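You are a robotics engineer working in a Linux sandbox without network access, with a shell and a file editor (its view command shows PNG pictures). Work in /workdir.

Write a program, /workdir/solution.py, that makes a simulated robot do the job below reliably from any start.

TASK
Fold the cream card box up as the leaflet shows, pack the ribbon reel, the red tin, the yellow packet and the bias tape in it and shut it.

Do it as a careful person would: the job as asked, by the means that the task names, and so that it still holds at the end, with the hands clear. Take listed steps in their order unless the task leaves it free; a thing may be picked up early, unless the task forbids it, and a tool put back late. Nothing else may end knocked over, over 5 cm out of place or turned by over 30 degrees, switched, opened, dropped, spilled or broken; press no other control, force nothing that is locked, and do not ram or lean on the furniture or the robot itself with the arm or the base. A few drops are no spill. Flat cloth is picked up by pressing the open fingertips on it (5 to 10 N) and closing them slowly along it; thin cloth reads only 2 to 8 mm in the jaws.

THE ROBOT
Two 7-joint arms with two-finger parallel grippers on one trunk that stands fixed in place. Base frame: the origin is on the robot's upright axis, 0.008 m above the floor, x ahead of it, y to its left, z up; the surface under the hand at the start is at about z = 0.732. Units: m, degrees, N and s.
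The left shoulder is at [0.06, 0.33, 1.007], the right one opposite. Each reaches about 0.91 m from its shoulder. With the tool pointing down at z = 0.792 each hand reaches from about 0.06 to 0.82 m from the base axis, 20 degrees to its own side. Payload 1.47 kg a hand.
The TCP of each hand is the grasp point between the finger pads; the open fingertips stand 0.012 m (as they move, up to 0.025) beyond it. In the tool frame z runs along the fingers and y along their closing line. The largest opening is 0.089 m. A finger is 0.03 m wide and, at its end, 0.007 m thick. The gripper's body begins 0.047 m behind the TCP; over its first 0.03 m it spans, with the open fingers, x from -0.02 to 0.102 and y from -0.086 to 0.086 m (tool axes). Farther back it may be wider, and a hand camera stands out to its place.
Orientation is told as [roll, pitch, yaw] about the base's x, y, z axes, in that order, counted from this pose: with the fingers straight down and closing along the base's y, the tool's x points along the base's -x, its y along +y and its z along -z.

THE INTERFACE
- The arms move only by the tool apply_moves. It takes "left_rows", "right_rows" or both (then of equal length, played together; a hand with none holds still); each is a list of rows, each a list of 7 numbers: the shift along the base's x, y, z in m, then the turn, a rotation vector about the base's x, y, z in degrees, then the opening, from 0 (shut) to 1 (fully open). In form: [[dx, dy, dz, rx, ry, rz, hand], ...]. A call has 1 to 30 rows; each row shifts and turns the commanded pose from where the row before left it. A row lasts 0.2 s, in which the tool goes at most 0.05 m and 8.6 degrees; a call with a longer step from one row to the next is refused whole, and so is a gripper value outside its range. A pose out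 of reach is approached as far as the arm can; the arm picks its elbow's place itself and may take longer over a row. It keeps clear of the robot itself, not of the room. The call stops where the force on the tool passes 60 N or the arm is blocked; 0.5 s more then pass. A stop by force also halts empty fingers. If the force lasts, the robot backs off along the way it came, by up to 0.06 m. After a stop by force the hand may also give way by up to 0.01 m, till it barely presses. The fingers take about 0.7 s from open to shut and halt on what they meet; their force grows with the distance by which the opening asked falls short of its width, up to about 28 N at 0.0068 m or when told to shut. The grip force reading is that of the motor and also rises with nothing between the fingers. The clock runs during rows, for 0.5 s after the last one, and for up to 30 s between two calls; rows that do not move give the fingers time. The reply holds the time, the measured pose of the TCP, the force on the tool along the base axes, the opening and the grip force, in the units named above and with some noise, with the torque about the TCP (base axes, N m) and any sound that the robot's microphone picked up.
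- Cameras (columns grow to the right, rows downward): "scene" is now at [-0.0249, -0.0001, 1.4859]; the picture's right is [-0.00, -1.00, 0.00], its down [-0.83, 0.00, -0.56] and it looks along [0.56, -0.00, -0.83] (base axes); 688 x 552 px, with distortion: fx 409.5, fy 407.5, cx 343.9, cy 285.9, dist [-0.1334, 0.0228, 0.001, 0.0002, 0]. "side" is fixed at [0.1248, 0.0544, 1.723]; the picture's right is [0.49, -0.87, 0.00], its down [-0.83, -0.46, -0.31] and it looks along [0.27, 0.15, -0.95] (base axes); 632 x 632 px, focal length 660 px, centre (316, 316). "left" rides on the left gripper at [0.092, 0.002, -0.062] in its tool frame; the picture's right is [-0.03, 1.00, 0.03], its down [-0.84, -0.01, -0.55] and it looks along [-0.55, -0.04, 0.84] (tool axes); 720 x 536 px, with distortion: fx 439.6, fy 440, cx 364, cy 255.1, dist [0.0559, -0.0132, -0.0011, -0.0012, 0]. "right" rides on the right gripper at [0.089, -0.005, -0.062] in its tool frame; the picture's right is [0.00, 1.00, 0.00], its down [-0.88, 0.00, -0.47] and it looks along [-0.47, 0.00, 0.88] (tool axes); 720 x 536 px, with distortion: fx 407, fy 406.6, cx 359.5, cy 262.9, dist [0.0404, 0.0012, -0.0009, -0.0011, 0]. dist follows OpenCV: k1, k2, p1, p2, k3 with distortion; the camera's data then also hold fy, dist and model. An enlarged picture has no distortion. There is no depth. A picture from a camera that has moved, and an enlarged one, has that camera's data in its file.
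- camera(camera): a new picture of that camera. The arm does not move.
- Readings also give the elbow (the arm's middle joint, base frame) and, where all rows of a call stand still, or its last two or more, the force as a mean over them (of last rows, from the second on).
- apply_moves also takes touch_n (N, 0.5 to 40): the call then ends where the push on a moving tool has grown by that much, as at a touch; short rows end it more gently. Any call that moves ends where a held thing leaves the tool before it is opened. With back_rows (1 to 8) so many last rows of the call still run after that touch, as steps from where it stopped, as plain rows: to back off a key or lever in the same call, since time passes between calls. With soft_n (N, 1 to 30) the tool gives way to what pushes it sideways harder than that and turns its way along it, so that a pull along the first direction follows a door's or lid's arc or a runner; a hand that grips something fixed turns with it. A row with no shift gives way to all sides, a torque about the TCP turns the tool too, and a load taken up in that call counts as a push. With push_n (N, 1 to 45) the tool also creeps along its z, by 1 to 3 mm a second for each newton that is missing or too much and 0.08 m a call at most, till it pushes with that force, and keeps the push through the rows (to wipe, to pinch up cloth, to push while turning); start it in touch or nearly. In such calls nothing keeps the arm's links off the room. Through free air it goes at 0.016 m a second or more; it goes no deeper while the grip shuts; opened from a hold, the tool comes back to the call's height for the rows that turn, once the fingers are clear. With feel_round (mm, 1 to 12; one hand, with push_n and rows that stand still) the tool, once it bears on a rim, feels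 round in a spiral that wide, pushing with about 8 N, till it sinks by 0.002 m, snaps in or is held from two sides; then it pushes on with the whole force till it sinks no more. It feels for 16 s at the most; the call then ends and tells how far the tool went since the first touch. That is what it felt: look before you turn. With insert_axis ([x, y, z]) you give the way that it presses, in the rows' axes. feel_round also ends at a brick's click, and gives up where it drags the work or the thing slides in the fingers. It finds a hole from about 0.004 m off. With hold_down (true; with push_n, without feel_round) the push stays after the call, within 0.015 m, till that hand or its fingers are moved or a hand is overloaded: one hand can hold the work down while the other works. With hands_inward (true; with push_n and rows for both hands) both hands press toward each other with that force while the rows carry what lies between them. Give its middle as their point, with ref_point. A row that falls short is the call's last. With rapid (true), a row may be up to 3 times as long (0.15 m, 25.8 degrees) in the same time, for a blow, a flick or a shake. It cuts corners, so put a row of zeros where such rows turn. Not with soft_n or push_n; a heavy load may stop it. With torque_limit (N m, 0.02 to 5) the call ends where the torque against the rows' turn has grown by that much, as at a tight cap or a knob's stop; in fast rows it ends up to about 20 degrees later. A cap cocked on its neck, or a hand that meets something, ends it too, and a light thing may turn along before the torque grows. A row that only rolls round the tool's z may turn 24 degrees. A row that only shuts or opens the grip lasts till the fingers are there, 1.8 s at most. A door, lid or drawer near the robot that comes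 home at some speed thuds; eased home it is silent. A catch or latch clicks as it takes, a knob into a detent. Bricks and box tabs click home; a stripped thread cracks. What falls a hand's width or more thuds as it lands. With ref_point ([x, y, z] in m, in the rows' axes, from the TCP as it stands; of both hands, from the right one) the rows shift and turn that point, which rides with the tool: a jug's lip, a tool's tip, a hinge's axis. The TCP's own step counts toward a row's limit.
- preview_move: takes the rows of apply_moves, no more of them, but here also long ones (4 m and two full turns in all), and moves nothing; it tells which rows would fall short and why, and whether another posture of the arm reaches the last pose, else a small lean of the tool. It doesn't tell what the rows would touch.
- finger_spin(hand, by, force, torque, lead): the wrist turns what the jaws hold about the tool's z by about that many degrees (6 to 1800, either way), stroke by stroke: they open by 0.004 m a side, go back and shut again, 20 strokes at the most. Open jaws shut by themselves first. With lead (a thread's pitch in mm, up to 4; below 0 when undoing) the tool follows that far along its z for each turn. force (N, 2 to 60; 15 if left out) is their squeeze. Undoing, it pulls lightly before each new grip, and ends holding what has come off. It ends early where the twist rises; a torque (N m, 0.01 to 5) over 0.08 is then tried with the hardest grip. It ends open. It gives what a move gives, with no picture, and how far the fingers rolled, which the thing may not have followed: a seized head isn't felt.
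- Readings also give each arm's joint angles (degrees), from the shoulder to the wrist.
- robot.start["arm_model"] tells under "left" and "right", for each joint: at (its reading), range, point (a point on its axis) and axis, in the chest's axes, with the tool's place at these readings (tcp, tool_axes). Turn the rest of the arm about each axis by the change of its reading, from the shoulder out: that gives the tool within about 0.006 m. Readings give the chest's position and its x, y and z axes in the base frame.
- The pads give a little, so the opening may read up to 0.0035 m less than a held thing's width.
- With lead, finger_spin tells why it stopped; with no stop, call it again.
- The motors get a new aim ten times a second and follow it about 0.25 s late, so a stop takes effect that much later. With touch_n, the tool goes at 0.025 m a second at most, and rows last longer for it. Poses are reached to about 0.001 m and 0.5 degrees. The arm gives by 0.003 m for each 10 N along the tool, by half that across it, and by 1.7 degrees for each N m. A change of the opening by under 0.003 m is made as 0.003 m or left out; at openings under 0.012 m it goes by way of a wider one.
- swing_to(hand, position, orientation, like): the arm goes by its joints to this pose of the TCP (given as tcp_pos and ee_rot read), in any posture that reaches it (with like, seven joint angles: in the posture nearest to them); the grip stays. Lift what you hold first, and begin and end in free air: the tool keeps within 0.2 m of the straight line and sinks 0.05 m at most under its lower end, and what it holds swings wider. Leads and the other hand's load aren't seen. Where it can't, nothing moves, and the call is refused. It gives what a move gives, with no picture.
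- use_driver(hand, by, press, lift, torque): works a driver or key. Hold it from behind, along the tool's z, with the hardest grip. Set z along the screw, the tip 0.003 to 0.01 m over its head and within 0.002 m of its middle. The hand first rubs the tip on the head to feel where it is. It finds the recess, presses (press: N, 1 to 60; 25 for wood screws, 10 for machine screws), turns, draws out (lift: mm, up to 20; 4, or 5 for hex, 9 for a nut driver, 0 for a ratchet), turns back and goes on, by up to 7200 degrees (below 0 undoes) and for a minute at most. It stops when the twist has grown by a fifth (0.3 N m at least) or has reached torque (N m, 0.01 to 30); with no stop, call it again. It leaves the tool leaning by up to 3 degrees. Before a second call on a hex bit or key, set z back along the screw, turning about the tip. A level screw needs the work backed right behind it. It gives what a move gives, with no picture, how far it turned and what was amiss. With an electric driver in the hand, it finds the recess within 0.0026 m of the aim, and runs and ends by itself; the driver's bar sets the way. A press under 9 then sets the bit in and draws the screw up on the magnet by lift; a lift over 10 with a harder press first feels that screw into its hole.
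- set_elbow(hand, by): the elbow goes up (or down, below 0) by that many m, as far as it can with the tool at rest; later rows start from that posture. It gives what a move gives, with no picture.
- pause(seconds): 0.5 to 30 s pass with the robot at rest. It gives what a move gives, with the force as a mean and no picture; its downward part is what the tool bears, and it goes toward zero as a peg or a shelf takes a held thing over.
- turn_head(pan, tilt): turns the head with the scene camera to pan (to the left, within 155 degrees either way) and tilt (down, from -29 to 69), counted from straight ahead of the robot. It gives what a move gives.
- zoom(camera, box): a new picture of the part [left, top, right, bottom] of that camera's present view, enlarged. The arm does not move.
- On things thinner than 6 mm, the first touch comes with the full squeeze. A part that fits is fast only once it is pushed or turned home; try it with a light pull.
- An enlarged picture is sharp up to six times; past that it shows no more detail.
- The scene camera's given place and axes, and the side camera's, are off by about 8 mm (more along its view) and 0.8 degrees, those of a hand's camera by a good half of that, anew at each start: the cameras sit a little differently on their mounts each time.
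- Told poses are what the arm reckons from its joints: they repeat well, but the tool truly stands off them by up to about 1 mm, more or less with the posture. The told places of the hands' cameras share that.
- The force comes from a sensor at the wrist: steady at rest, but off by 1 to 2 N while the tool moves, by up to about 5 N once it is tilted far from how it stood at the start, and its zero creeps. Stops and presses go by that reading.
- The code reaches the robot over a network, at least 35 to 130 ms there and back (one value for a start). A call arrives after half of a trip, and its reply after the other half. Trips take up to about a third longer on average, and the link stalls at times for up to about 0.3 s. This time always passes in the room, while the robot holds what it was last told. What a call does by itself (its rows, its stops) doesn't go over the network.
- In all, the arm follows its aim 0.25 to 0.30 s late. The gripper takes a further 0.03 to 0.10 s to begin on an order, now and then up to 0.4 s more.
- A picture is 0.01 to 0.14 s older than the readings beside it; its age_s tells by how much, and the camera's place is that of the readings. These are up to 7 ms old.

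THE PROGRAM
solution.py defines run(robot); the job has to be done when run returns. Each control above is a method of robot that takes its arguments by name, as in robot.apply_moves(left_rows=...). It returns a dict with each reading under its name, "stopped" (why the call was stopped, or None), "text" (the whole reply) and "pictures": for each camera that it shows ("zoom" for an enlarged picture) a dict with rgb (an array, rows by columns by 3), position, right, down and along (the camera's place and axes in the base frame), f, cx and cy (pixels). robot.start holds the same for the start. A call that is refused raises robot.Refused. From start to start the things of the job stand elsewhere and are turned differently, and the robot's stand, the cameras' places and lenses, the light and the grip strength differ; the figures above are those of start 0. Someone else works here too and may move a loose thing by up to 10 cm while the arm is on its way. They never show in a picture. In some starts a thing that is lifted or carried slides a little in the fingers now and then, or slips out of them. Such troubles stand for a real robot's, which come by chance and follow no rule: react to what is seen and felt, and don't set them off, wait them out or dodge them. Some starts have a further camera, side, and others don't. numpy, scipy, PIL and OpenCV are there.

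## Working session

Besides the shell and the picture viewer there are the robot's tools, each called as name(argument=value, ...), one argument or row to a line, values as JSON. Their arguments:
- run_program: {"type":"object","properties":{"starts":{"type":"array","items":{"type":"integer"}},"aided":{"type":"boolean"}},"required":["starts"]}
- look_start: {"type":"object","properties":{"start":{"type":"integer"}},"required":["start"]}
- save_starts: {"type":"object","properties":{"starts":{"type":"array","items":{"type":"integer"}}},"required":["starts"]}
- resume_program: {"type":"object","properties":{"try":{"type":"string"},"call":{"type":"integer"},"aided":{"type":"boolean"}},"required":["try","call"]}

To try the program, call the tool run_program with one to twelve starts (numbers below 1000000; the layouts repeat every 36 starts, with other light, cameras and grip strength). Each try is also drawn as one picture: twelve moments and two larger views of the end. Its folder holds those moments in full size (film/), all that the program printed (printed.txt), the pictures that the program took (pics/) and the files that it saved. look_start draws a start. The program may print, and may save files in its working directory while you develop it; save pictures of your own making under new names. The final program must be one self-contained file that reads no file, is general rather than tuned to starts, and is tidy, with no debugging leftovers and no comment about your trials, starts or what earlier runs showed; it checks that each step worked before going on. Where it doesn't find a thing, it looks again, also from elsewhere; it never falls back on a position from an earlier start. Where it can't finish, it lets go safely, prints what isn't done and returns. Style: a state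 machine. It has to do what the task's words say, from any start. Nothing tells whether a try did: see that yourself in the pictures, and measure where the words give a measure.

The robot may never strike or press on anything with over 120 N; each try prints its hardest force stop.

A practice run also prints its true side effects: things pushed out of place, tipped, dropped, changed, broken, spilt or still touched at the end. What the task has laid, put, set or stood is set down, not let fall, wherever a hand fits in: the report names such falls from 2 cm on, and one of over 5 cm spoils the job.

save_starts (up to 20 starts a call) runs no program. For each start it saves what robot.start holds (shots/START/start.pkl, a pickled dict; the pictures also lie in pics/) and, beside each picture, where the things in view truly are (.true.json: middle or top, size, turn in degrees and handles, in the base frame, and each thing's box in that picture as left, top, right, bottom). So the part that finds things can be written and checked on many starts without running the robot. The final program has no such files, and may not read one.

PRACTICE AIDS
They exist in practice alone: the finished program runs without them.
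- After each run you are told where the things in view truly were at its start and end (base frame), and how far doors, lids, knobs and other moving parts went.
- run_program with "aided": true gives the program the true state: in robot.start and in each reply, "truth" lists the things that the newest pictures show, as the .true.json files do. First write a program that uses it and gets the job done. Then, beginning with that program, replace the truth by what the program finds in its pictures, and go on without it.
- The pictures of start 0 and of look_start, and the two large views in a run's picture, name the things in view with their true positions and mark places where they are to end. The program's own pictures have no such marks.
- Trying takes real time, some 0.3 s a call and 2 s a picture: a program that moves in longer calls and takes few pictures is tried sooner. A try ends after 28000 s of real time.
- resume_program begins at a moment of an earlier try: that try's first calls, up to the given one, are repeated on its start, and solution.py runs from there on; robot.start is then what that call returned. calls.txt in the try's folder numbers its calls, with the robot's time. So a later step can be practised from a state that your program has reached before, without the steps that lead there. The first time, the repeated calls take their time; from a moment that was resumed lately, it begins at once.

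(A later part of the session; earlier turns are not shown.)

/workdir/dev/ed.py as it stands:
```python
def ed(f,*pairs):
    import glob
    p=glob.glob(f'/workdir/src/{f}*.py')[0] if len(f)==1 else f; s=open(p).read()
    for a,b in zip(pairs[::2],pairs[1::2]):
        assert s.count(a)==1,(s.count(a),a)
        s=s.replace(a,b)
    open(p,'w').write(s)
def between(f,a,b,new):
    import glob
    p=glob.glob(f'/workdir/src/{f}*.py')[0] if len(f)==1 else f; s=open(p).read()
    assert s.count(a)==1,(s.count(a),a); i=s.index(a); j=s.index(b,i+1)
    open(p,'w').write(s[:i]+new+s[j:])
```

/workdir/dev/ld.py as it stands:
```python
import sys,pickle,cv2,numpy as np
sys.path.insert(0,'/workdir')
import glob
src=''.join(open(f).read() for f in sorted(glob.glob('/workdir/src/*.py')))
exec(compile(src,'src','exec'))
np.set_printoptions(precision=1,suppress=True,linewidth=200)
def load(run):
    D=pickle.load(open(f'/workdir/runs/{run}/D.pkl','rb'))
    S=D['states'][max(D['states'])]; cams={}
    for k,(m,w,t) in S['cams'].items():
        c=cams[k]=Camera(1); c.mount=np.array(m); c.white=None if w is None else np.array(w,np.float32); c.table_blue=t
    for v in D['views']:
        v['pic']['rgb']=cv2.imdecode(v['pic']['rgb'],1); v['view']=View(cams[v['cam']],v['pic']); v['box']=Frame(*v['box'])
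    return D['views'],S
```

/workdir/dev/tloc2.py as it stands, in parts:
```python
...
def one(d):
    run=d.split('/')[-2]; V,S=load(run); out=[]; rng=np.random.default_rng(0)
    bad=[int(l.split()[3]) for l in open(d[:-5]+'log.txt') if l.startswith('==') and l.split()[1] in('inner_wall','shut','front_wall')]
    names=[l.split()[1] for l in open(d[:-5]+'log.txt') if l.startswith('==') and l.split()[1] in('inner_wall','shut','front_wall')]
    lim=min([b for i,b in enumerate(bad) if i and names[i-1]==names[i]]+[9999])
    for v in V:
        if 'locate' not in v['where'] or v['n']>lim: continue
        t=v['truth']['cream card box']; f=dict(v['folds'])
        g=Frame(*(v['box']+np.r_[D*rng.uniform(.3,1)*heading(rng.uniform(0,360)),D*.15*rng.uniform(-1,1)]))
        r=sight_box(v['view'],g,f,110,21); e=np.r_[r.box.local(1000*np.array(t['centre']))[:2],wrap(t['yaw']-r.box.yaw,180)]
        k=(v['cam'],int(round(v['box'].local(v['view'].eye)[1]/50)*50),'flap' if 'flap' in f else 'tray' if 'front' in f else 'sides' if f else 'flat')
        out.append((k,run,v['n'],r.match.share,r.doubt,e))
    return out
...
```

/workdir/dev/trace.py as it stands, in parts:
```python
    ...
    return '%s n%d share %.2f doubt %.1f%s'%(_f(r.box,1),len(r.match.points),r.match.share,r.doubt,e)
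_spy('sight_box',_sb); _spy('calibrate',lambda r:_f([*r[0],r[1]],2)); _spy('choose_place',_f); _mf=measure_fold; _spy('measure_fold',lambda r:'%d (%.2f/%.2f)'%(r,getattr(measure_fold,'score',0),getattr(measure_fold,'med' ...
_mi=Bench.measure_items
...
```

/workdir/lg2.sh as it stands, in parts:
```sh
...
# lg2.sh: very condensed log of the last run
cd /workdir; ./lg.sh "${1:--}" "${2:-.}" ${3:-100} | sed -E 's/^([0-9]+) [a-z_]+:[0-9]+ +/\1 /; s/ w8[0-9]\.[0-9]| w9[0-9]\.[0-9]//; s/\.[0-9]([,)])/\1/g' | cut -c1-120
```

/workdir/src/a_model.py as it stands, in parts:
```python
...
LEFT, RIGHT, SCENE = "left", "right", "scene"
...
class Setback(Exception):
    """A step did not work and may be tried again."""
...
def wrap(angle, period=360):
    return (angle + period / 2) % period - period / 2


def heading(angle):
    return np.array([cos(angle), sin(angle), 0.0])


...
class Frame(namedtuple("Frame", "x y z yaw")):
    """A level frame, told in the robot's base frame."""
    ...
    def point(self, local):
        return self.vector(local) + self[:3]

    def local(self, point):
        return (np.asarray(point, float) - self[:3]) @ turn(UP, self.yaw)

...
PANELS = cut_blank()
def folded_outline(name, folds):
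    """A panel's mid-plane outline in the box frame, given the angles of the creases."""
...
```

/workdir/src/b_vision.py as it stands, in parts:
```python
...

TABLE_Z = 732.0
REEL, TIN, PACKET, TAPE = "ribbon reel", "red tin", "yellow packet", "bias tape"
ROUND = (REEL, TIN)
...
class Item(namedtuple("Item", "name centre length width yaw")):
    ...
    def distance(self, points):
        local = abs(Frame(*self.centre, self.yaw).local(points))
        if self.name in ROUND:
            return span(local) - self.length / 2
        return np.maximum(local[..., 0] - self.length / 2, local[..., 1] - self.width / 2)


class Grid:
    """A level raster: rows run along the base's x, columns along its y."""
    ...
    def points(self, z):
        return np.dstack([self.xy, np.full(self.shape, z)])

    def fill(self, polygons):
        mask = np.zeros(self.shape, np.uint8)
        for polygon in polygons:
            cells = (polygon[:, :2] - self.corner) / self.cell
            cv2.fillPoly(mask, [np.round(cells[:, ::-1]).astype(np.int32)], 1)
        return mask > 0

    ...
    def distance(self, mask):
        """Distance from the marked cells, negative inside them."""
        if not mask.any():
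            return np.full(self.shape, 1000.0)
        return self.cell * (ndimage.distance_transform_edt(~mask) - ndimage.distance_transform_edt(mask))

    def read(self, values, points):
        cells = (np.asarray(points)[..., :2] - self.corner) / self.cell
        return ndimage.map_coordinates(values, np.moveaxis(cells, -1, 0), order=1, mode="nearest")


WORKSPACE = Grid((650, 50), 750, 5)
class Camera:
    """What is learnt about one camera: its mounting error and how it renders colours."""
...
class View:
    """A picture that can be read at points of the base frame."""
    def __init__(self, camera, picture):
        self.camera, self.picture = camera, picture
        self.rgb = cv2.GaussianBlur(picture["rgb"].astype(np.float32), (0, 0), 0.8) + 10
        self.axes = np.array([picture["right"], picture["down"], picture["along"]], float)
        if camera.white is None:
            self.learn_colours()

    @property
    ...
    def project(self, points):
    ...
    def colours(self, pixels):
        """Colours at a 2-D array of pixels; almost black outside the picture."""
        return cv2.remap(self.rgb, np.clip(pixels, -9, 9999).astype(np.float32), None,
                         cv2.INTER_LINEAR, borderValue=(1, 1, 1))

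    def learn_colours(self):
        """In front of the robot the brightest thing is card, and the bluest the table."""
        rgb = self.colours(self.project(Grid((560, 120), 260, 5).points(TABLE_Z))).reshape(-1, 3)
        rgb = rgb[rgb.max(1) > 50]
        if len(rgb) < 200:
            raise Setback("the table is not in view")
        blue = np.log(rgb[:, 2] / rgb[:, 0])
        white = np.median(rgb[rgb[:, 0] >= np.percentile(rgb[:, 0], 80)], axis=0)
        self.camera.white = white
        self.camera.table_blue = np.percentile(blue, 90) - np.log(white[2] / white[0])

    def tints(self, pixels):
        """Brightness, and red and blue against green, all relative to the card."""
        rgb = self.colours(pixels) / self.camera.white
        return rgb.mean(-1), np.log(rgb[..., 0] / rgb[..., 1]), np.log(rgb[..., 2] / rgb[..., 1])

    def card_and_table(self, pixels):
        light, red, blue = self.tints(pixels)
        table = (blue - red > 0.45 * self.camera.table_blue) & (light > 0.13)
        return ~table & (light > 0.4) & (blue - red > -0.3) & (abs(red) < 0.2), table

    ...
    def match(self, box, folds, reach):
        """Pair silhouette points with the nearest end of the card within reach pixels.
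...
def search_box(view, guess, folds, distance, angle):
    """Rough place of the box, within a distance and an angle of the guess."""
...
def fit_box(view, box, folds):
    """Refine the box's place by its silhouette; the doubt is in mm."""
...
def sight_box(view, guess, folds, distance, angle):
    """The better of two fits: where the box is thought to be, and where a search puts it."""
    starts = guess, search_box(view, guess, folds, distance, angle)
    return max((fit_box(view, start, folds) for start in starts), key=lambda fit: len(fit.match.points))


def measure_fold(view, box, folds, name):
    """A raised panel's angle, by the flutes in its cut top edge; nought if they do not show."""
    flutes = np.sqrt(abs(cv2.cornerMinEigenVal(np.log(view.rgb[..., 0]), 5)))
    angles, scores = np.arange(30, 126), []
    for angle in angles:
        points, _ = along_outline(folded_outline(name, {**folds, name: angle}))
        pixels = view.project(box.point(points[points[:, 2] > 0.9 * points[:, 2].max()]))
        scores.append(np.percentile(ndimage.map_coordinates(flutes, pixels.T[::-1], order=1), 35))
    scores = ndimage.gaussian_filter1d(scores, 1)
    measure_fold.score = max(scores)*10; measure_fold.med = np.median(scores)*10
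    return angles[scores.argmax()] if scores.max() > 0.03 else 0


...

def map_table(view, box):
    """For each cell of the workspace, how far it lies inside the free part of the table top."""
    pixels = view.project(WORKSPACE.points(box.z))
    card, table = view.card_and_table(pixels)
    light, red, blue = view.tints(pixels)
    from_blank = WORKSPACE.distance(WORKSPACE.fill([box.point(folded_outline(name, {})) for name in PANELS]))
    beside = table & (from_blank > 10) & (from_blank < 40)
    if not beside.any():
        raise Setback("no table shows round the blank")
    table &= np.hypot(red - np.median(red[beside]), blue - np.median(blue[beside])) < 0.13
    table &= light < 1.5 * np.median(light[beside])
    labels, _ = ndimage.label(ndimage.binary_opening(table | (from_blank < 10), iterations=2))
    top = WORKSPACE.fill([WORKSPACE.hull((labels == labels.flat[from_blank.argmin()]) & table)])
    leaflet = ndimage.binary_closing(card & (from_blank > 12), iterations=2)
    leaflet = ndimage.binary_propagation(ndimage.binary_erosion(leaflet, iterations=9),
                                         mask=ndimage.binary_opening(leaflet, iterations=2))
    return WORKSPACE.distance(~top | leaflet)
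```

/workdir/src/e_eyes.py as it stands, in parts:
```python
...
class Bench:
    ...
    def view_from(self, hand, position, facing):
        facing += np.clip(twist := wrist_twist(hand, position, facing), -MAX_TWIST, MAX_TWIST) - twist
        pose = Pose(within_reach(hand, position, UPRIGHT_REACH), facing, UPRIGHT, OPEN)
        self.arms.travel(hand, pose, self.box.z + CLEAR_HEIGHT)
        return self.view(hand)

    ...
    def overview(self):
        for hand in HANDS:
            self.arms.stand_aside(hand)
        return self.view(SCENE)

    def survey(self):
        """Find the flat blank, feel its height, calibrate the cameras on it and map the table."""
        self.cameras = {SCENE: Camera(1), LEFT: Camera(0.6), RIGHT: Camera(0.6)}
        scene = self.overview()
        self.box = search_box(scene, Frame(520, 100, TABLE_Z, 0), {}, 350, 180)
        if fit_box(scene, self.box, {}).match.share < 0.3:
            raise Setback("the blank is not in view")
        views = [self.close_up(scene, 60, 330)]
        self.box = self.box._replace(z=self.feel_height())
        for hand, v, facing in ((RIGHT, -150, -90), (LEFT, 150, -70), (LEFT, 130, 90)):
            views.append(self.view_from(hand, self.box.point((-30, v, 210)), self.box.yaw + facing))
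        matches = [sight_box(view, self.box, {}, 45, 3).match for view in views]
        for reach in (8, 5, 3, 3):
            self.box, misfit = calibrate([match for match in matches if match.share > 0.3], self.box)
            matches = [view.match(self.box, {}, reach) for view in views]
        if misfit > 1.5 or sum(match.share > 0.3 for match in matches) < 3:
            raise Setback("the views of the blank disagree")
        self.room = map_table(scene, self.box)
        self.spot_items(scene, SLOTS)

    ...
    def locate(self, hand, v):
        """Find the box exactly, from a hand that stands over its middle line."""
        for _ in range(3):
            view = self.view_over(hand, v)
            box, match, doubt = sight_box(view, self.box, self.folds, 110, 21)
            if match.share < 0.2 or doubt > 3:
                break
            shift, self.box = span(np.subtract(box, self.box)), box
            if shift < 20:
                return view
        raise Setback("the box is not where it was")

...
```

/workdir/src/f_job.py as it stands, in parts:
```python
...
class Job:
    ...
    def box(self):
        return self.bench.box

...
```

```bash
cd /workdir && cat > dev/tcol.py <<'E'
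exec(open('/workdir/dev/ld.py').read())
np.set_printoptions(precision=2)
for d in sorted(glob.glob('/workdir/runs/06[3-7]*/D.pkl'))+sorted(glob.glob('/workdir/runs/059*/D.pkl')):
    run=d.split('/')[-2]
    try: V,S=load(run)
    except Exception as e: print(run,e); continue
    o=run
    for v in V:
        if 'survey' not in v['where'] or v['n']>40: continue
        t=v['truth'].get('cream card box')
        if not t: continue
        view=v['view']; box=Frame(*1000*np.array(t['centre'][:2]),v['box'].z,t['yaw']); box=box._replace(yaw=S['box'][3]+wrap(box.yaw-S['box'][3],180))
        px=view.project(WORKSPACE.points(box.z)); rgb=view.colours(px)
        fb=WORKSPACE.distance(WORKSPACE.fill([box.point(folded_outline(name, {})) for name in PANELS]))
        ok=rgb.max(-1)>50
        ins=rgb[ok&(fb<-20)]; ring=rgb[ok&(fb>20)&(fb<70)]
        white=np.median(ins[ins[:,0]>=np.percentile(ins[:,0],60)],0)
        b=np.log(ring[:,2]/ring[:,0])-np.log(white[2]/white[0])
        o+=' | %s %.2f>%.2f/%.2f w%d>%d n%d'%(v['cam'][0],view.camera.table_blue,np.percentile(b,50),np.percentile(b,80),view.camera.white[0],white[0],len(ring))
    print(o)
E
python3 dev/tcol.py
```

```text
063_start10 | s 0.29>0.28/0.31 w248>247 n3502 | s 0.29>0.33/0.36 w248>230 n3410 | r 0.30>0.31/0.34 w232>228 n2809 | l 0.35>0.37/0.39 w205>207 n1684 | l 0.35>0.27/0.31 w205>263 n2163
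063_start14 | s 0.36>0.33/0.35 w253>253 n3387 | s 0.36>0.34/0.37 w253>250 n3383 | r 0.32>0.32/0.35 w228>224 n1629 | l 0.34>0.34/0.36 w247>244 n1674 | l 0.34>0.30/0.33 w247>240 n1753
063_start15 | s 0.25>0.24/0.30 w239>239 n3548 | s 0.25>0.32/0.36 w239>220 n3491 | r 0.34>0.33/0.38 w235>235 n2678 | l 0.36>0.40/0.43 w258>254 n1698 | l 0.36>0.36/0.38 w258>256 n1532
063_start16 | s 0.38>0.37/0.40 w223>223 n3367 | s 0.38>0.39/0.41 w223>219 n3310 | r 0.40>0.40/0.43 w206>204 n2248 | l 0.37>0.37/0.39 w248>246 n1645 | l 0.37>0.27/0.36 w248>244 n1978
063_start27 | s 0.19>0.17/0.20 w260>261 n3392 | s 0.19>0.30/0.32 w260>243 n2970 | r 0.24>0.22/0.25 w264>264 n2852 | l 0.36>0.35/0.37 w263>262 n1456 | l 0.36>0.30/0.33 w263>264 n1943
063_start3 | s 0.25>0.20/0.26 w264>264 n3496 | s 0.25>0.37/0.42 w264>254 n3291 | r 0.28>0.26/0.33 w264>264 n2572 | l 0.32>0.38/0.41 w220>215 n1397 | l 0.32>0.34/0.37 w220>204 n1419
063_start33 | s 0.19>0.19/0.22 w242>242 n3531 | s 0.19>0.26/0.29 w242>229 n3473 | r 0.28>0.24/0.28 w220>219 n2296 | l 0.01>0.21/0.27 w246>244 n1706 | l 0.01>0.24/0.26 w246>234 n1706
063_start7 | s 0.29>0.23/0.29 w236>234 n3437 | s 0.29>0.26/0.31 w236>226 n3431 | r 0.29>0.00/0.29 w236>235 n2495 | l 0.38>0.35/0.40 w229>226 n1712 | l 0.38>0.28/0.31 w229>248 n2028
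064_start10 | s 0.29>0.27/0.31 w248>247 n3502 | s 0.29>0.33/0.36 w248>231 n3436 | r 0.31>0.30/0.34 w246>242 n2807 | l 0.34>0.36/0.39 w222>224 n1633 | l 0.34>0.27/0.32 w222>251 n1955
064_start14 | s 0.36>0.33/0.35 w253>253 n3387 | s 0.36>0.34/0.37 w253>250 n3384 | r 0.32>0.31/0.34 w230>227 n1525 | l 0.34>0.35/0.36 w206>204 n1494 | l 0.34>0.29/0.32 w206>247 n1495
064_start15 | s 0.25>0.24/0.30 w239>239 n3548 | s 0.25>0.33/0.36 w239>220 n3491 | r 0.34>0.33/0.38 w239>239 n2775 | l 0.36>0.41/0.43 w251>247 n1698 | l 0.36>0.36/0.38 w251>259 n1603
064_start16 | s 0.38>0.37/0.40 w223>223 n3367 | s 0.38>0.39/0.41 w223>219 n3310 | r 0.40>0.40/0.43 w189>188 n2218 | l 0.37>0.38/0.39 w240>239 n1641 | l 0.37>0.24/0.36 w240>230 n1903
064_start27 | s 0.19>0.17/0.20 w260>261 n3389 | s 0.19>0.30/0.32 w260>243 n2947 | r 0.29>0.27/0.31 w244>244 n2788 | l 0.35>0.34/0.36 w264>264 n1411 | l 0.35>0.33/0.36 w264>247 n1736
064_start3 | s 0.25>0.20/0.26 w264>264 n3496 | s 0.25>0.37/0.42 w264>254 n3292 | r 0.28>0.27/0.34 w264>264 n2605 | l 0.32>0.38/0.41 w214>210 n1339 | l 0.32>0.35/0.37 w214>213 n1421
064_start33 | s 0.19>0.19/0.22 w242>242 n3531 | s 0.19>0.26/0.29 w242>229 n3473 | r 0.28>0.24/0.28 w227>225 n2310 | l 0.01>0.22/0.27 w241>240 n1711 | l 0.01>0.24/0.26 w241>250 n1732
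064_start7 | s 0.29>0.23/0.29 w236>234 n3437 | s 0.29>0.26/0.31 w236>226 n3430 | r 0.29>0.06/0.29 w225>224 n2376 | l 0.38>0.34/0.40 w235>233 n1704 | l 0.38>0.28/0.31 w235>237 n1995
065_start10
066_start10
067_start0 | s 0.26>0.25/0.28 w237>236 n3475 | s 0.26>0.31/0.34 w237>234 n3474 | r 0.27>0.26/0.30 w264>264 n2278 | l 0.01>0.32/0.37 w258>255 n1445 | l 0.01>0.29/0.32 w258>260 n1820
067_start1 | s 0.20>0.18/0.20 w255>255 n3467 | s 0.20>0.27/0.29 w255>250 n3294 | r 0.28>0.24/0.28 w258>257 n1871 | l 0.30>0.31/0.34 w232>229 n1453 | l 0.30>0.27/0.31 w232>238 n1059
067_start12 | s 0.19>0.19/0.22 w264>264 n3360 | s 0.19>0.29/0.32 w264>264 n3360 | r 0.26>0.28/0.30 w243>242 n1801 | l 0.01>0.33/0.35 w237>234 n1295 | l 0.01>0.29/0.31 w237>233 n1949
067_start15 | s 0.25>0.24/0.30 w239>239 n3548 | s 0.25>0.32/0.36 w239>220 n3491 | r 0.34>0.32/0.38 w239>239 n2780 | l 0.36>0.41/0.43 w252>247 n1703 | l 0.36>0.36/0.38 w252>257 n1511
067_start22 | s 0.36>0.35/0.36 w236>236 n3419 | s 0.36>0.36/0.37 w236>232 n3418 | r 0.32>0.32/0.33 w212>211 n1606 | l 0.35>0.36/0.37 w214>213 n1360 | l 0.35>0.32/0.34 w214>248 n2040
067_start3 | s 0.25>0.20/0.26 w264>264 n3496 | s 0.25>0.37/0.42 w264>254 n3295 | r 0.28>0.28/0.34 w264>264 n2568 | l 0.32>0.39/0.41 w214>210 n1323 | l 0.32>0.35/0.37 w214>210 n1429
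067_start33 | s 0.19>0.19/0.22 w242>242 n3531 | s 0.19>0.26/0.29 w242>229 n3473 | r 0.28>0.24/0.28 w227>226 n2304 | l 0.01>0.22/0.27 w250>248 n1712 | l 0.01>0.24/0.26 w250>222 n1743
067_start7 | s 0.29>0.23/0.29 w236>234 n3437 | s 0.29>0.26/0.31 w236>226 n3430 | r 0.29>0.06/0.29 w225>224 n2350 | l 0.38>0.34/0.40 w235>232 n1703 | l 0.38>0.27/0.31 w235>237 n1999
059_start10 | s 0.29>0.27/0.31 w248>247 n3502 | s 0.29>0.33/0.36 w248>231 n3464 | r 0.31>0.31/0.34 w231>228 n2741 | l 0.34>0.37/0.39 w207>208 n1638 | l 0.34>0.29/0.33 w207>246 n1956
059_start14 | s 0.36>0.33/0.35 w253>253 n3387 | s 0.36>0.34/0.37 w253>250 n3383 | r 0.32>0.32/0.35 w227>224 n1584 | l 0.34>0.34/0.36 w246>244 n1594 | l 0.34>0.30/0.33 w246>231 n1578
059_start16 | s 0.38>0.37/0.40 w223>223 n3367 | s 0.38>0.39/0.41 w223>219 n3310 | r 0.40>0.40/0.43 w206>204 n2251 | l 0.37>0.37/0.39 w248>246 n1643 | l 0.37>0.30/0.36 w248>244 n1976
059_start21 | s 0.32>0.25/0.34 w241>240 n3427 | s 0.32>0.39/0.46 w241>217 n3245 | r 0.39>0.32/0.40 w213>207 n2157 | l 0.71>-0.29/0.48 w256>234 n1645 | l 0.71>0.42/0.45 w256>260 n1949
059_start22 | s 0.36>0.35/0.36 w236>236 n3419 | s 0.36>0.36/0.37 w236>232 n3418 | r 0.32>0.32/0.33 w222>221 n1652 | l 0.35>0.36/0.37 w230>229 n1344 | l 0.35>0.32/0.34 w230>239 n2046
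059_start27 | s 0.19>0.17/0.20 w260>261 n3389 | s 0.19>0.30/0.32 w260>243 n2947 | r 0.24>0.22/0.25 w264>264 n2826 | l 0.36>0.35/0.37 w263>262 n1408 | l 0.36>0.30/0.33 w263>264 n1861
059_start3 | s 0.25>0.20/0.26 w264>264 n3496 | s 0.25>0.37/0.42 w264>254 n3289 | r 0.28>0.26/0.32 w264>264 n2594 | l 0.32>0.39/0.41 w210>206 n1283 | l 0.32>0.34/0.37 w210>223 n1423
059_start33 | s 0.19>0.19/0.22 w242>242 n3531 | s 0.19>0.26/0.29 w242>229 n3474 | r 0.28>0.24/0.28 w243>241 n2324 | l 0.01>0.22/0.27 w245>243 n1703 | l 0.01>0.24/0.26 w245>245 n1720
```

```bash
cd /workdir && cat > /tmp/e.py <<'E'
exec(open('/workdir/dev/ed.py').read())
between('b','    def learn_colours(self):','    def tints(','''    def learn_colours(self):
        """In front of the robot the brightest thing is card, and the table is somewhat bluer."""
        rgb = self.colours(self.project(Grid((560, 120), 260, 5).points(TABLE_Z))).reshape(-1, 3)
        rgb = rgb[rgb.max(1) > 50]
        if len(rgb) < 200:
            raise Setback("the table is not in view")
        white = np.median(rgb[rgb[:, 0] >= np.percentile(rgb[:, 0], 80)], axis=0)
        blue = np.log(rgb[:, 2] / rgb[:, 0] * white[0] / white[2])
        self.camera.white = white
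        self.camera.table_blue = np.percentile(np.r_[TABLE_BLUE, blue[abs(blue - TABLE_BLUE) < 0.18]], 70)

''')
ed('b','TABLE_Z = 732.0\n','TABLE_Z, TABLE_BLUE = 732.0, 0.3\n')
E
python3 /tmp/e.py; cat > dev/tcol.py <<'E'
exec(open('/workdir/dev/ld.py').read())
np.set_printoptions(precision=2)
for d in sorted(glob.glob('/workdir/runs/06[47]*/D.pkl'))+sorted(glob.glob('/workdir/runs/059*21/D.pkl')):
    run=d.split('/')[-2]
    V,S=load(run); cams={k:Camera(1) for k in ('scene','left','right')}
    o=run; L={k:[] for k in cams}
    for v in V:
        t=v['truth'].get('cream card box')
        view=View(cams[v['cam']],v['pic'])
        if not t or not('survey' in v['where'] or 'locate' in v['where']): continue
        box=Frame(*1000*np.array(t['centre'][:2]),v['box'].z,t['yaw']); box=box._replace(yaw=S['box'][3]+wrap(box.yaw-S['box'][3],180))
        light,red,blue=view.tints(view.project(WORKSPACE.points(box.z)))
        fb=WORKSPACE.distance(WORKSPACE.fill([box.point(folded_outline(name, {})) for name in PANELS]))
        ring=(light>.15)&(fb>20)&(fb<70)&(blue-red>.45*view.camera.table_blue); ins=(light>.8)&(fb<-20)
        L[v['cam']].append((np.percentile(light[ring],97),np.mean((blue-red>.45*view.camera.table_blue)[ins]) if ins.any() else 0,np.mean(((blue-red>.45*view.camera.table_blue)&(light<.97))[ins]) if ins.any() else 0))
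    for k in cams: o+=' | %s %.2f '%(k[0],cams[k].table_blue)+str(np.max(L[k],0))
    print(o)
E
python3 dev/tcol.py
```

```text
064_start10 | s 0.29 [0.7 0.  0. ] | l 0.35 [1.03 0.   0.  ] | r 0.31 [0.75 0.   0.  ]
064_start14 | s 0.36 [0.72 0.   0.  ] | l 0.34 [0.98 0.06 0.06] | r 0.33 [0.83 0.08 0.08]
064_start15 | s 0.25 [0.7 0.  0. ] | l 0.39 [0.72 0.   0.  ] | r 0.35 [0.79 0.03 0.03]
064_start16 | s 0.39 [0.67 0.   0.  ] | l 0.38 [1.02 0.   0.  ] | r 0.42 [0.74 0.   0.  ]
064_start27 | s 0.19 [0.74 0.   0.  ] | l 0.35 [0.67 0.   0.  ] | r 0.29 [0.83 0.06 0.06]
064_start3 | s 0.24 [0.73 0.   0.  ] | l 0.33 [0.62 0.   0.  ] | r 0.28 [0.73 0.   0.  ]
064_start33 | s 0.19 [0.86 0.   0.  ] | l 0.26 [0.89 0.02 0.02] | r 0.28 [0.93 0.3  0.3 ]
064_start7 | s 0.28 [0.65 0.   0.  ] | l 0.38 [0.68 0.   0.  ] | r 0.29 [0.69 0.   0.  ]
067_start0 | s 0.26 [0.8 0.  0. ] | l 0.29 [1.12 0.17 0.06] | r 0.28 [0.95 0.13 0.12]
067_start1 | s 0.19 [0.77 0.   0.  ] | l 0.30 [0.79 0.   0.  ] | r 0.28 [0.85 0.09 0.09]
067_start12 | s 0.20 [0.72 0.   0.  ] | l 0.31 [0.62 0.   0.  ] | r 0.27 [0.74 0.04 0.04]
067_start15 | s 0.25 [0.7 0.  0. ] | l 0.39 [0.7 0.  0. ] | r 0.35 [0.8  0.04 0.04]
067_start22 | s 0.36 [0.65 0.   0.  ] | l 0.35 [1.02 0.   0.  ] | r 0.32 [0.71 0.01 0.01]
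067_start3 | s 0.24 [0.73 0.   0.  ] | l 0.33 [0.65 0.   0.  ] | r 0.28 [0.74 0.03 0.03]
067_start33 | s 0.19 [0.86 0.   0.  ] | l 0.26 [0.85 0.01 0.01] | r 0.28 [0.98 0.17 0.17]
067_start7 | s 0.28 [0.65 0.   0.  ] | l 0.38 [0.7 0.  0. ] | r 0.29 [0.7  0.01 0.01]
059_start21 | s 0.31 [0.87 0.   0.  ] | l 0.27 [1.05 1.   0.55] | r 0.39 [0.98 0.24 0.21]
```

```bash
cd /workdir && cat > /tmp/e.py <<'E'
exec(open('/workdir/dev/ed.py').read())
between('b','    def learn_colours(self):','    def tints(','''    def learn_colours(self, card, table):
        """Of these cells of the workspace, the brightest are card and the somewhat bluer ones table."""
        rgb = self.colours(self.project(WORKSPACE.points(TABLE_Z)))
        card, table = (rgb[cells & (rgb.max(-1) > 50)] for cells in (card, table))
        if len(card) < 200:
            raise Setback("the blank is not in view")
        white = np.median(card[card[:, 0] >= np.percentile(card[:, 0], 80)], axis=0)
        blue = np.log(table[:, 2] / table[:, 0] * white[0] / white[2])
        self.camera.white = white
        self.camera.table_blue = np.percentile(np.r_[TABLE_BLUE, blue[abs(blue - TABLE_BLUE) < 0.18]], 70)

''')
ed('b','''        if camera.white is None:
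            self.learn_colours()
''','',
'''        table = (blue - red > 0.45 * self.camera.table_blue) & (light > 0.13)
''','''        glare = light * self.camera.white.mean() > 240
        table = (blue - red > 0.45 * self.camera.table_blue) & (light > 0.13) & ~glare
''',
'''def map_table(view, box):''','''def distance_from_blank(box):
    return WORKSPACE.distance(WORKSPACE.fill([box.point(folded_outline(name, {})) for name in PANELS]))


def map_table(view, box):''',
'''    from_blank = WORKSPACE.distance(WORKSPACE.fill([box.point(folded_outline(name, {})) for name in PANELS]))
''','''    from_blank = distance_from_blank(box)
''',
'''    """The better of two fits: where the box is thought to be, and where a search puts it."""
    starts = guess, search_box(view, guess, folds, distance, angle)
    return max((fit_box(view, start, folds) for start in starts), key=lambda fit: len(fit.match.points))
''','''    """Fit the box where it is thought to be, unless a search finds a much better match."""
    near = fit_box(view, guess, folds)
    far = fit_box(view, search_box(view, guess, folds, distance, angle), folds)
    better = far.match.share > 1.15 * near.match.share and len(far.match.points) > len(near.match.points)
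    return far if better or near.doubt > 3 else near
''',
'''    measure_fold.score = max(scores)*10; measure_fold.med = np.median(scores)*10
''','')
ed('e','''        scene = self.overview()
        self.box = search_box(scene, Frame(520''','''        scene = self.overview()
        ahead = abs(WORKSPACE.xy - (560, 120)).max(-1) <= 260
        scene.learn_colours(ahead, ahead)
        self.box = search_box(scene, Frame(520''',
'''        for hand, v, facing in ((RIGHT, -150, -90), (LEFT, 150, -70), (LEFT, 130, 90)):
            views.append(self.view_from(hand, self.box.point((-30, v, 210)), self.box.yaw + facing))
''','''        from_blank = distance_from_blank(self.box)
        for hand, v, facing in ((RIGHT, -150, -90), (LEFT, 150, -70), (LEFT, 130, 90)):
            views.append(self.view_from(hand, self.box.point((-30, v, 210)), self.box.yaw + facing))
            views[-1].learn_colours(from_blank < -25, from_blank < 90)
''')
ed('/workdir/dev/trace.py',"lambda r:'%d (%.2f/%.2f)'%(r,getattr(measure_fold,'score',0),getattr(measure_fold,'med',0))","lambda r:'%d'%r")
E
python3 /tmp/e.py
cat >> dev/ld.py <<'E'
def relearn(V):
    first=True
    for v in V:
        if 'survey' not in v['where'] or v['n']>40: continue
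        if v['cam']=='scene':
            if first: ahead = abs(WORKSPACE.xy - (560, 120)).max(-1) <= 260; v['view'].learn_colours(ahead,ahead); first=False
        else:
            fb=distance_from_blank(v['box']); v['view'].learn_colours(fb<-25,fb<90)
E
sed -i 's/V,S=load(run); out=\[\]/V,S=load(run); relearn(V); out=[]/; s/Pool(8)/Pool(2)/' dev/tloc2.py
time python3 dev/tloc2.py '067*' 5; python3 dev/tloc2.py '067*' 70
```

```text
('left', 200, 'flat') 28 share>0.70 doubt<0.8 mean [ 0.4  0.1 -0. ] max [1.3 1.1 0.6] start15 55
('left', 200, 'sides') 30 share>0.45 doubt<1.6 mean [ 0.2  0.1 -0.1] max [1.6 1.6 0.7] start33 130
('left', 250, 'flat') 2 share>0.81 doubt<0.4 mean [-0.5  0.8 -0.5] max [0.5 0.9 0.6] start22 18
('left', 250, 'sides') 2 share>0.70 doubt<0.8 mean [-1.2  0.8 -0.2] max [1.4 0.9 0.5] start22 38
('left', 400, 'tray') 36 share>0.72 doubt<1.2 mean [ 0.8 -0.2  0.1] max [1.9 1.3 0.6] start15 190
('right', -250, 'sides') 2 share>0.68 doubt<0.4 mean [-0.9  0.5 -0.5] max [1.  0.7 0.5] start22 101
('right', -200, 'flap') 6 share>0.64 doubt<1.6 mean [ 0.1 -0.2  0.3] max [1.8 2.1 0.9] start0 337
('right', -200, 'sides') 30 share>0.67 doubt<1.0 mean [ 0.1 -0.2  0.1] max [2.3 1.3 0.6] start15 129
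('right', -200, 'tray') 12 share>0.67 doubt<1.4 mean [-0.  -0.4 -0. ] max [1.8 2.  0.6] start0 207
('right', -150, 'flap') 33 share>0.59 doubt<1.5 mean [ 0.1 -0.6  0.1] max [2.1 2.2 0.6] start3 222
('left', 200, 'flat') 28 share>0.70 doubt<0.8 mean [ 0.4  0.1 -0. ] max [1.3 1.1 0.6] start15 55
('left', 200, 'sides') 30 share>0.22 doubt<4.7 mean [0.7 8.2 0. ] max [ 4.8 92.3  1.6] start22 52
('left', 250, 'flat') 2 share>0.81 doubt<0.4 mean [-0.5  0.8 -0.5] max [0.5 0.9 0.6] start22 18
('left', 250, 'sides') 2 share>0.19 doubt<5.7 mean [ 1.6 35.2 -0.2] max [ 4.5 69.7  0.5] start22 61
('left', 400, 'tray') 36 share>0.72 doubt<1.2 mean [ 0.8 -0.2  0.1] max [1.8 1.3 0.6] start15 190
('right', -250, 'sides') 2 share>0.67 doubt<0.4 mean [-0.9  0.5 -0.5] max [1.  0.7 0.5] start22 101
('right', -200, 'flap') 6 share>0.63 doubt<1.6 mean [ 0.1 -0.3  0.3] max [1.8 2.1 1. ] start0 337
('right', -200, 'sides') 30 share>0.67 doubt<1.0 mean [ 0.1 -0.2  0.1] max [2.3 1.3 0.6] start15 129
('right', -200, 'tray') 12 share>0.67 doubt<1.4 mean [ 0.  -0.4 -0. ] max [1.8 2.  0.6] start0 207
('right', -150, 'flap') 33 share>0.59 doubt<1.5 mean [ 0.1 -0.6  0.1] max [2.1 2.2 0.6] start3 222
real	0m13.765s
user	0m23.339s
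sys	0m0.770s
```

```bash
cd /workdir && cat > /tmp/t.py <<'E'
exec(open('/workdir/dev/ld.py').read())
for d in sorted(glob.glob('/workdir/runs/067*/D.pkl')):
    run=d.split('/')[-2]; V,S=load(run); relearn(V); rng=np.random.default_rng(0)
    for v in V:
      if 'locate' not in v['where']: continue
      for D in (0,70,70):
        t=v['truth']['cream card box']; f=dict(v['folds'])
        g=Frame(*(v['box']+np.r_[D*rng.uniform(.3,1)*heading(rng.uniform(0,360)),D*.15*rng.uniform(-1,1)]))
        E=lambda r:np.r_[r.box.local(1000*np.array(t['centre']))[:2],wrap(t['yaw']-r.box.yaw,180)]
        r=sight_box(v['view'],g,f,110,21)
        if abs(E(r)).max()>4:
            a=fit_box(v['view'],g,f); b=fit_box(v['view'],search_box(v['view'],g,f,110,21),f)
            print(run,v['n'],D,[ '%d %.2f %.1f %s'%(len(q.match.points),q.match.share,q.doubt,E(q)) for q in(a,b)],'front' in f)
E
python3 /tmp/t.py
```

```text
067_start0 134 70 ['45 0.17 3.9 [21.3  8.7 -6.6]', '58 0.19 2.6 [-0.2 86.1  1.7]'] False
067_start0 153 70 ['17 0.07 4.1 [-53.4 -45.3  -6.7]', '57 0.22 9.8 [ 5.  32.4  1.2]'] False
067_start1 105 70 ['124 0.49 2.7 [-0.9  9.7 -1. ]', '141 0.54 0.8 [ 0.6 -0.5 -0.6]'] False
067_start1 230 0 ['113 0.53 1.6 [-0.4 -0.  -0.4]', '132 0.62 1.6 [-0.   7.3 -0.3]'] True
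067_start1 230 70 ['59 0.27 6.2 [-2.4  0.6 -0.9]', '131 0.60 1.9 [-0.   7.  -0.3]'] True
067_start1 230 70 ['108 0.53 1.6 [-1.1  0.2 -0.6]', '130 0.62 1.8 [-0.1  7.1 -0.3]'] True
067_start1 236 0 ['124 0.61 2.0 [-0.5  6.4 -0.3]', '126 0.59 1.7 [-0.4  6.6 -0.3]'] True
067_start1 236 70 ['22 0.08 8.3 [-48.9 -66.2 -17. ]', '124 0.61 2.1 [-0.5  6.3 -0.3]'] True
067_start1 236 70 ['39 0.13 4.2 [-13.6  45.9   9.3]', '123 0.59 2.1 [-0.5  6.3 -0.3]'] True
067_start12 52 70 ['28 0.12 4.6 [  4.6 -53.   -2.4]', '61 0.21 1.9 [-0.3 89.9  1.5]'] False
067_start12 66 70 ['13 0.05 8.9 [101.3 -27.5  -8.6]', '48 0.17 3.4 [ -1.5 108.4  -3.2]'] False
067_start22 52 70 ['15 0.06 4.5 [ 51.8 -44.4   9.9]', '54 0.19 5.3 [-3.2 64.4  1.3]'] False
067_start22 52 70 ['11 0.04 6.7 [52.5 33.1  5.9]', '95 0.31 3.7 [ 2.2 99.7  0.9]'] False
067_start22 141 70 ['29 0.08 3.9 [-43.8  14.  -12.1]', '69 0.31 1.5 [ 3.5 60.8  0.7]'] True
067_start22 148 0 ['75 0.44 2.1 [4.1 0.1 0.7]', '123 0.46 1.5 [ 3.8 60.2  0.2]'] True
067_start22 148 70 ['5 0.02 5.9 [-66.2 -28.9  -4.4]', '106 0.40 1.5 [ 3.6 60.   0.6]'] True
067_start22 148 70 ['9 0.05 8.2 [ 58.6 -24.6   1.4]', '126 0.46 1.2 [-2.6 59.9 -0.9]'] True
067_start22 150 0 ['74 0.42 1.6 [ 5.  58.  -0.8]', '78 0.45 1.8 [ 5.  57.9 -1.1]'] True
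067_start22 150 70 ['51 0.26 2.4 [-7.8 65.3  8.4]', '74 0.44 1.6 [ 5.1 57.8 -0.9]'] True
067_start22 150 70 ['29 0.16 8.9 [59.7 57.6 -0.7]', '74 0.42 1.8 [-2.8 57.8 -0.6]'] True
067_start22 158 0 ['61 0.36 1.7 [ 4.6 57.7 -1.1]', '59 0.36 1.6 [ 4.6 57.7 -0.8]'] True
067_start22 158 70 ['20 0.12 2.7 [17.8 54.7 -4.1]', '62 0.38 1.9 [-2.8 57.7 -0.7]'] True
067_start22 158 70 ['33 0.24 12.8 [ 3.1 13.8 -1.5]', '60 0.36 1.6 [ 4.7 57.7 -0.8]'] True
067_start22 164 0 ['66 0.39 1.9 [ 4.8 58.1 -0.8]', '53 0.31 1.9 [-1.7 57.9 -1.2]'] True
067_start22 164 70 ['12 0.06 150.0 [32.1 76.   5.7]', '67 0.39 1.8 [ 4.8 58.  -1.1]'] True
067_start22 164 70 ['30 0.10 4.5 [48.4 64.4  7.2]', '36 0.20 4.7 [-8.2 58.1 -0.8]'] True
067_start22 191 70 ['113 0.65 1.5 [5.2 2.8 1.9]', '113 0.66 1.2 [-3.3  2.9 -0.2]'] True
067_start22 213 70 ['110 0.61 2.4 [-2.3 -4.8 -0.2]', '125 0.69 1.0 [-0.4  1.8  0.3]'] True
067_start3 69 70 ['14 0.06 3.3 [23.6  8.5  4.8]', '75 0.27 5.4 [-1.  62.4  0.1]'] False
```

```bash
cd /workdir; python3 - <<'E'
exec(open('/workdir/dev/ed.py').read())
ed('e','if match.share < 0.2 or doubt > 3:','if match.share < 0.33 or doubt > 3:')
E
for s in 0 1 3 7 12 15 22 33; do echo "--- $s"; grep -E "inner_wall:|Setback in roll" runs/067_start$s/log.txt | sed -E 's/^([0-9]+) [a-z_]+:[0-9]+ +/\1 /; s/ w8[0-9]\.[0-9]| w9[0-9]\.[0-9]//; s/\.[0-9]([,)])/\1/g' | cut -c1-130 | head -34; done
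```

```text
--- 0
194 r(28,-81,87) F(-3,-3,5) F=91 T=23 I=42
195 r(32,-54,44) F(2,3,0) EFr=90 EFl=89 F=88 T=74 I=86 box(-0,-1,-0,0)
198 r(31,-62,39) F(0,10,3) T=72 I=100
199 r(30,-62,33) F(-4,7,37)
200 r(33,-67,37) F(3,10,-0) T=70 I=110
201 r(33,-66,30) F(0,9,32) Sl=89 T=88 I=92 !!heard: click, click
202 r(31,-55,93) F(-0,0,-0)
--- 1
170 r(28,-81,88) F(-3,-2,5) F=91 T=18 I=43 box(0,-1,0,0)
171 r(31,-54,44) F(1,3,1) Sl=88 EFr=90 EFl=89 F=88 T=73 I=87
175 r(30,-61,39) F(-1,9,4) I=99
176 r(31,-61,33) F(-1,9,36)
177 r(32,-66,35) F(0,1,-0) F=83 T=50 I=78 box(0,-32,1,0) !!stopped in row 13 (right hand): the held thing left the tool; the comma
180 r(32,-67,36) F(0,10,-2) T=46 I=82
181 r(29,-71,20) F(-1,5,14) F=85 T=42 I=97
182 r(31,-70,36) F(-1,10,-3) B=3 box(0,-33,1,3)
183 r(29,-72,21) F(0,7,13) I=100 B=-0 box(0,-33,1,0)
184 r(31,-55,96) F(-0,-0,-0) Sl=85 F=51 I=61 box(0,-32,1,0)
Setback in rolling the inner wall into its slots: the tabs did not click into their slots.
201 r(32,-100,87) F(-0,-0,0) EFr=92 EFl=92 F=66 T=44 I=63
202 r(32,-51,47) F(0,-0,-0) F=47 T=42 I=61
203 r(32,-58,44) F(0,-0,-0) F=42
206 r(34,-73,37) F(0,-0,-0) EFl=89 F=36 T=37 I=54
207 r(31,-73,27) F(-3,-0,27) Sr=92 F=34
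208 r(34,-76,32) F(0,-0,0) Sr=88 EFr=90 EFl=86 box(0,-1,-0,0) !!stopped in row 11 (right hand): the held thing left the tool; the 
211 r(33,-75,35) F(0,-0,-0) F=36
212 r(31,-74,27) F(-4,-0,29) Sr=92 EFr=93
213 r(32,-78,32) F(-0,-0,-0) Sr=88 EFr=88 box(0,-2,-0,0) !!stopped in row 11 (right hand): the held thing left the tool; the comma
216 r(34,-77,36) F(0,-0,-0) T=35
217 r(31,-76,27) F(-4,-0,30) Sr=92
218 r(32,-65,34) F(-0,-0,-0) Sr=88 EFr=93 F=40 box(0,-1,-0,0) !!stopped in row 7 (right hand): the held thing left the tool; the c
221 r(32,-56,95) F(-0,-0,-0)
Setback in rolling the inner wall into its slots: the tabs did not click into their slots.
239 r(32,-98,88) F(0,-2,-0) EFl=89 F=85
240 r(29,-37,51) F(-4,12,9) Sr=90 Sl=92 EFr=89 EFl=91 F=80 T=32 I=96
241 r(30,-42,49) F(-3,15,10) box(0,4,0,0)
243 r(32,-50,44) F(-2,24,13) F=82 T=29 I=101 box(1,2,0,0)
244 r(28,-58,23) F(-1,18,18) Sl=88 F=90 T=70 I=105 box(1,-3,-1,0)
245 r(33,-70,35) F(0,3,-1) T=64 I=116 box(1,-5,-1,0)
246 r(34,-70,30) F(-1,2,36) T=90 I=91 box(0,-5,-1,0) !!heard: click, click
247 r(33,-54,93) F(0,-0,-0) box(0,-4,-1,0)
--- 3
144 r(29,-79,88) F(-2,-1,5) F=90 T=16 I=44 box(-0,-2,-0,0)
145 r(33,-55,44) F(1,3,1) EFr=90 EFl=90 T=40 I=120
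147 r(32,-66,38) F(-1,6,3) T=57 I=122
148 r(32,-66,30) F(-1,5,29) T=82 I=98 !!heard: click, click
149 r(32,-56,95) F(0,0,0)
--- 7
129 r(28,-81,88) F(-3,-3,5) F=90 T=14 I=45
130 r(31,-55,43) F(1,2,1) EFr=90 EFl=90 F=88 T=65 I=97
134 r(31,-65,37) F(-0,6,2) F=90 T=67 I=113
135 r(31,-65,30) F(-1,4,34) Sl=89 T=85 I=95 !!heard: click, click
136 r(30,-54,93) F(-0,-1,-0)
--- 12
131 r(28,-81,87) F(-3,-3,5) EFl=98 F=91 T=20 I=43
132 r(32,-54,44) F(1,2,1) EFr=90 EFl=89 F=88 T=73 I=84 box(-0,-2,-0,0)
134 r(31,-62,40) F(-0,9,3) I=98
135 r(31,-61,33) F(-2,9,35)
136 r(33,-68,36) F(2,7,0) F=90 T=70 I=110
137 r(33,-67,30) F(-0,5,34) T=89 I=92 !!heard: click, click
138 r(30,-63,37) F(-0,-0,0) !!stopped in row 8 (right hand): the held thing left the tool; the commanded pose is now the measured 
141 r(31,-56,95) F(-0,-0,0) box(-0,-1,-0,0)
--- 15
150 r(28,-81,87) F(-2,-0,6) F=90 T=14 I=44
151 r(32,-55,43) F(0,4,1) EFr=90 EFl=90 F=89 T=70 I=92 box(1,-0,0,0)
154 r(31,-63,39) F(-1,11,5) Sl=88 I=106
155 r(31,-63,32) F(-5,9,36)
156 r(34,-67,38) F(1,10,1) I=111 box(0,-1,-0,0)
157 r(33,-66,30) F(-0,9,31) T=86 I=94 !!heard: click, click
158 r(31,-55,94) F(-0,1,0)
--- 22
113 r(30,-82,86) F(-0,-0,0) F=18
114 r(32,-59,43) F(0,-0,0)
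117 r(33,-73,35) F(0,-0,0) EFl=86
118 r(31,-73,26) F(-6,-3,28) Sr=92 Sl=84
119 r(35,-76,31) F(-0,-0,0) Sr=90 EFr=88 EFl=84 !!stopped in row 11 (right hand): the held thing left the tool; the commanded pose
122 r(34,-75,36) F(-0,-0,0)
123 r(32,-76,26) F(-2,-1,26) Sr=92 F=16
124 r(35,-78,31) F(0,-0,0) Sr=90 EFr=86 !!stopped in row 12 (right hand): the held thing left the tool; the commanded pose is now 
127 r(35,-78,34) F(-0,-0,0) F=18
128 r(33,-78,26) F(-3,-2,29) EFl=82 F=10
129 r(33,-65,33) F(-0,-0,-0) EFr=92 F=18 !!stopped in row 7 (right hand): the held thing left the tool; the commanded pose is now 
132 r(32,-56,95) F(0,-0,-0)
Setback in rolling the inner wall into its slots: the tabs did not click into their slots.
Setback in rolling the inner wall into its slots: the box moved before it was held.
167 r(32,-99,88) F(0,-1,0) F=45 T=6 I=29
168 r(31,-47,56) F(-0,-2,16) EFl=91 F=89 T=4 I=21 box(4,59,-0,0)
169 r(32,-58,44) F(0,-1,0) F=81
171 r(33,-72,37) F(0,-1,0) F=72
172 r(31,-78,23) F(0,-8,21) F=62 T=7 I=29
173 r(33,-76,32) F(3,-0,-5) F=74 T=2 I=17
174 r(31,-79,22) F(-0,-8,21) F=60 T=8 I=30
175 r(33,-78,30) F(3,0,-7) F=73 T=2 I=17
176 r(32,-81,21) F(-0,-8,19) F=58 T=9 I=32
177 r(30,-55,95) F(0,-0,-0) F=77 T=3 I=20
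Setback in rolling the inner wall into its slots: the tabs did not click into their slots.
194 r(32,-100,89) F(0,-2,-0) F=89
195 r(30,-41,52) F(-0,9,5) EFl=89 T=36 I=96
196 r(30,-46,50) F(1,13,4) I=105
198 r(31,-61,41) F(-1,12,5) Sl=88 EFr=90 T=57 I=122
199 r(31,-61,30) F(-1,12,29) T=80 I=100 !!heard: click, click
200 r(33,-55,95) F(0,-0,-0) T=78
--- 33
170 r(28,-82,87) F(-2,-3,6) F=91 T=17 I=42
171 r(32,-56,43) F(2,1,2) Sl=88 EFr=90 EFl=90 F=89 T=69 I=94 box(1,-1,0,0)
174 r(31,-64,39) F(0,7,4) I=107 box(1,-1,-0,0)
175 r(31,-64,31) F(-3,5,35) box(1,-1,0,0)
176 r(31,-67,33) F(-0,7,-3) I=112 box(1,-1,-0,0)
177 r(31,-66,30) F(-5,4,32) T=86 I=94 !!heard: click, click
178 r(32,-56,96) F(0,-1,0)
```

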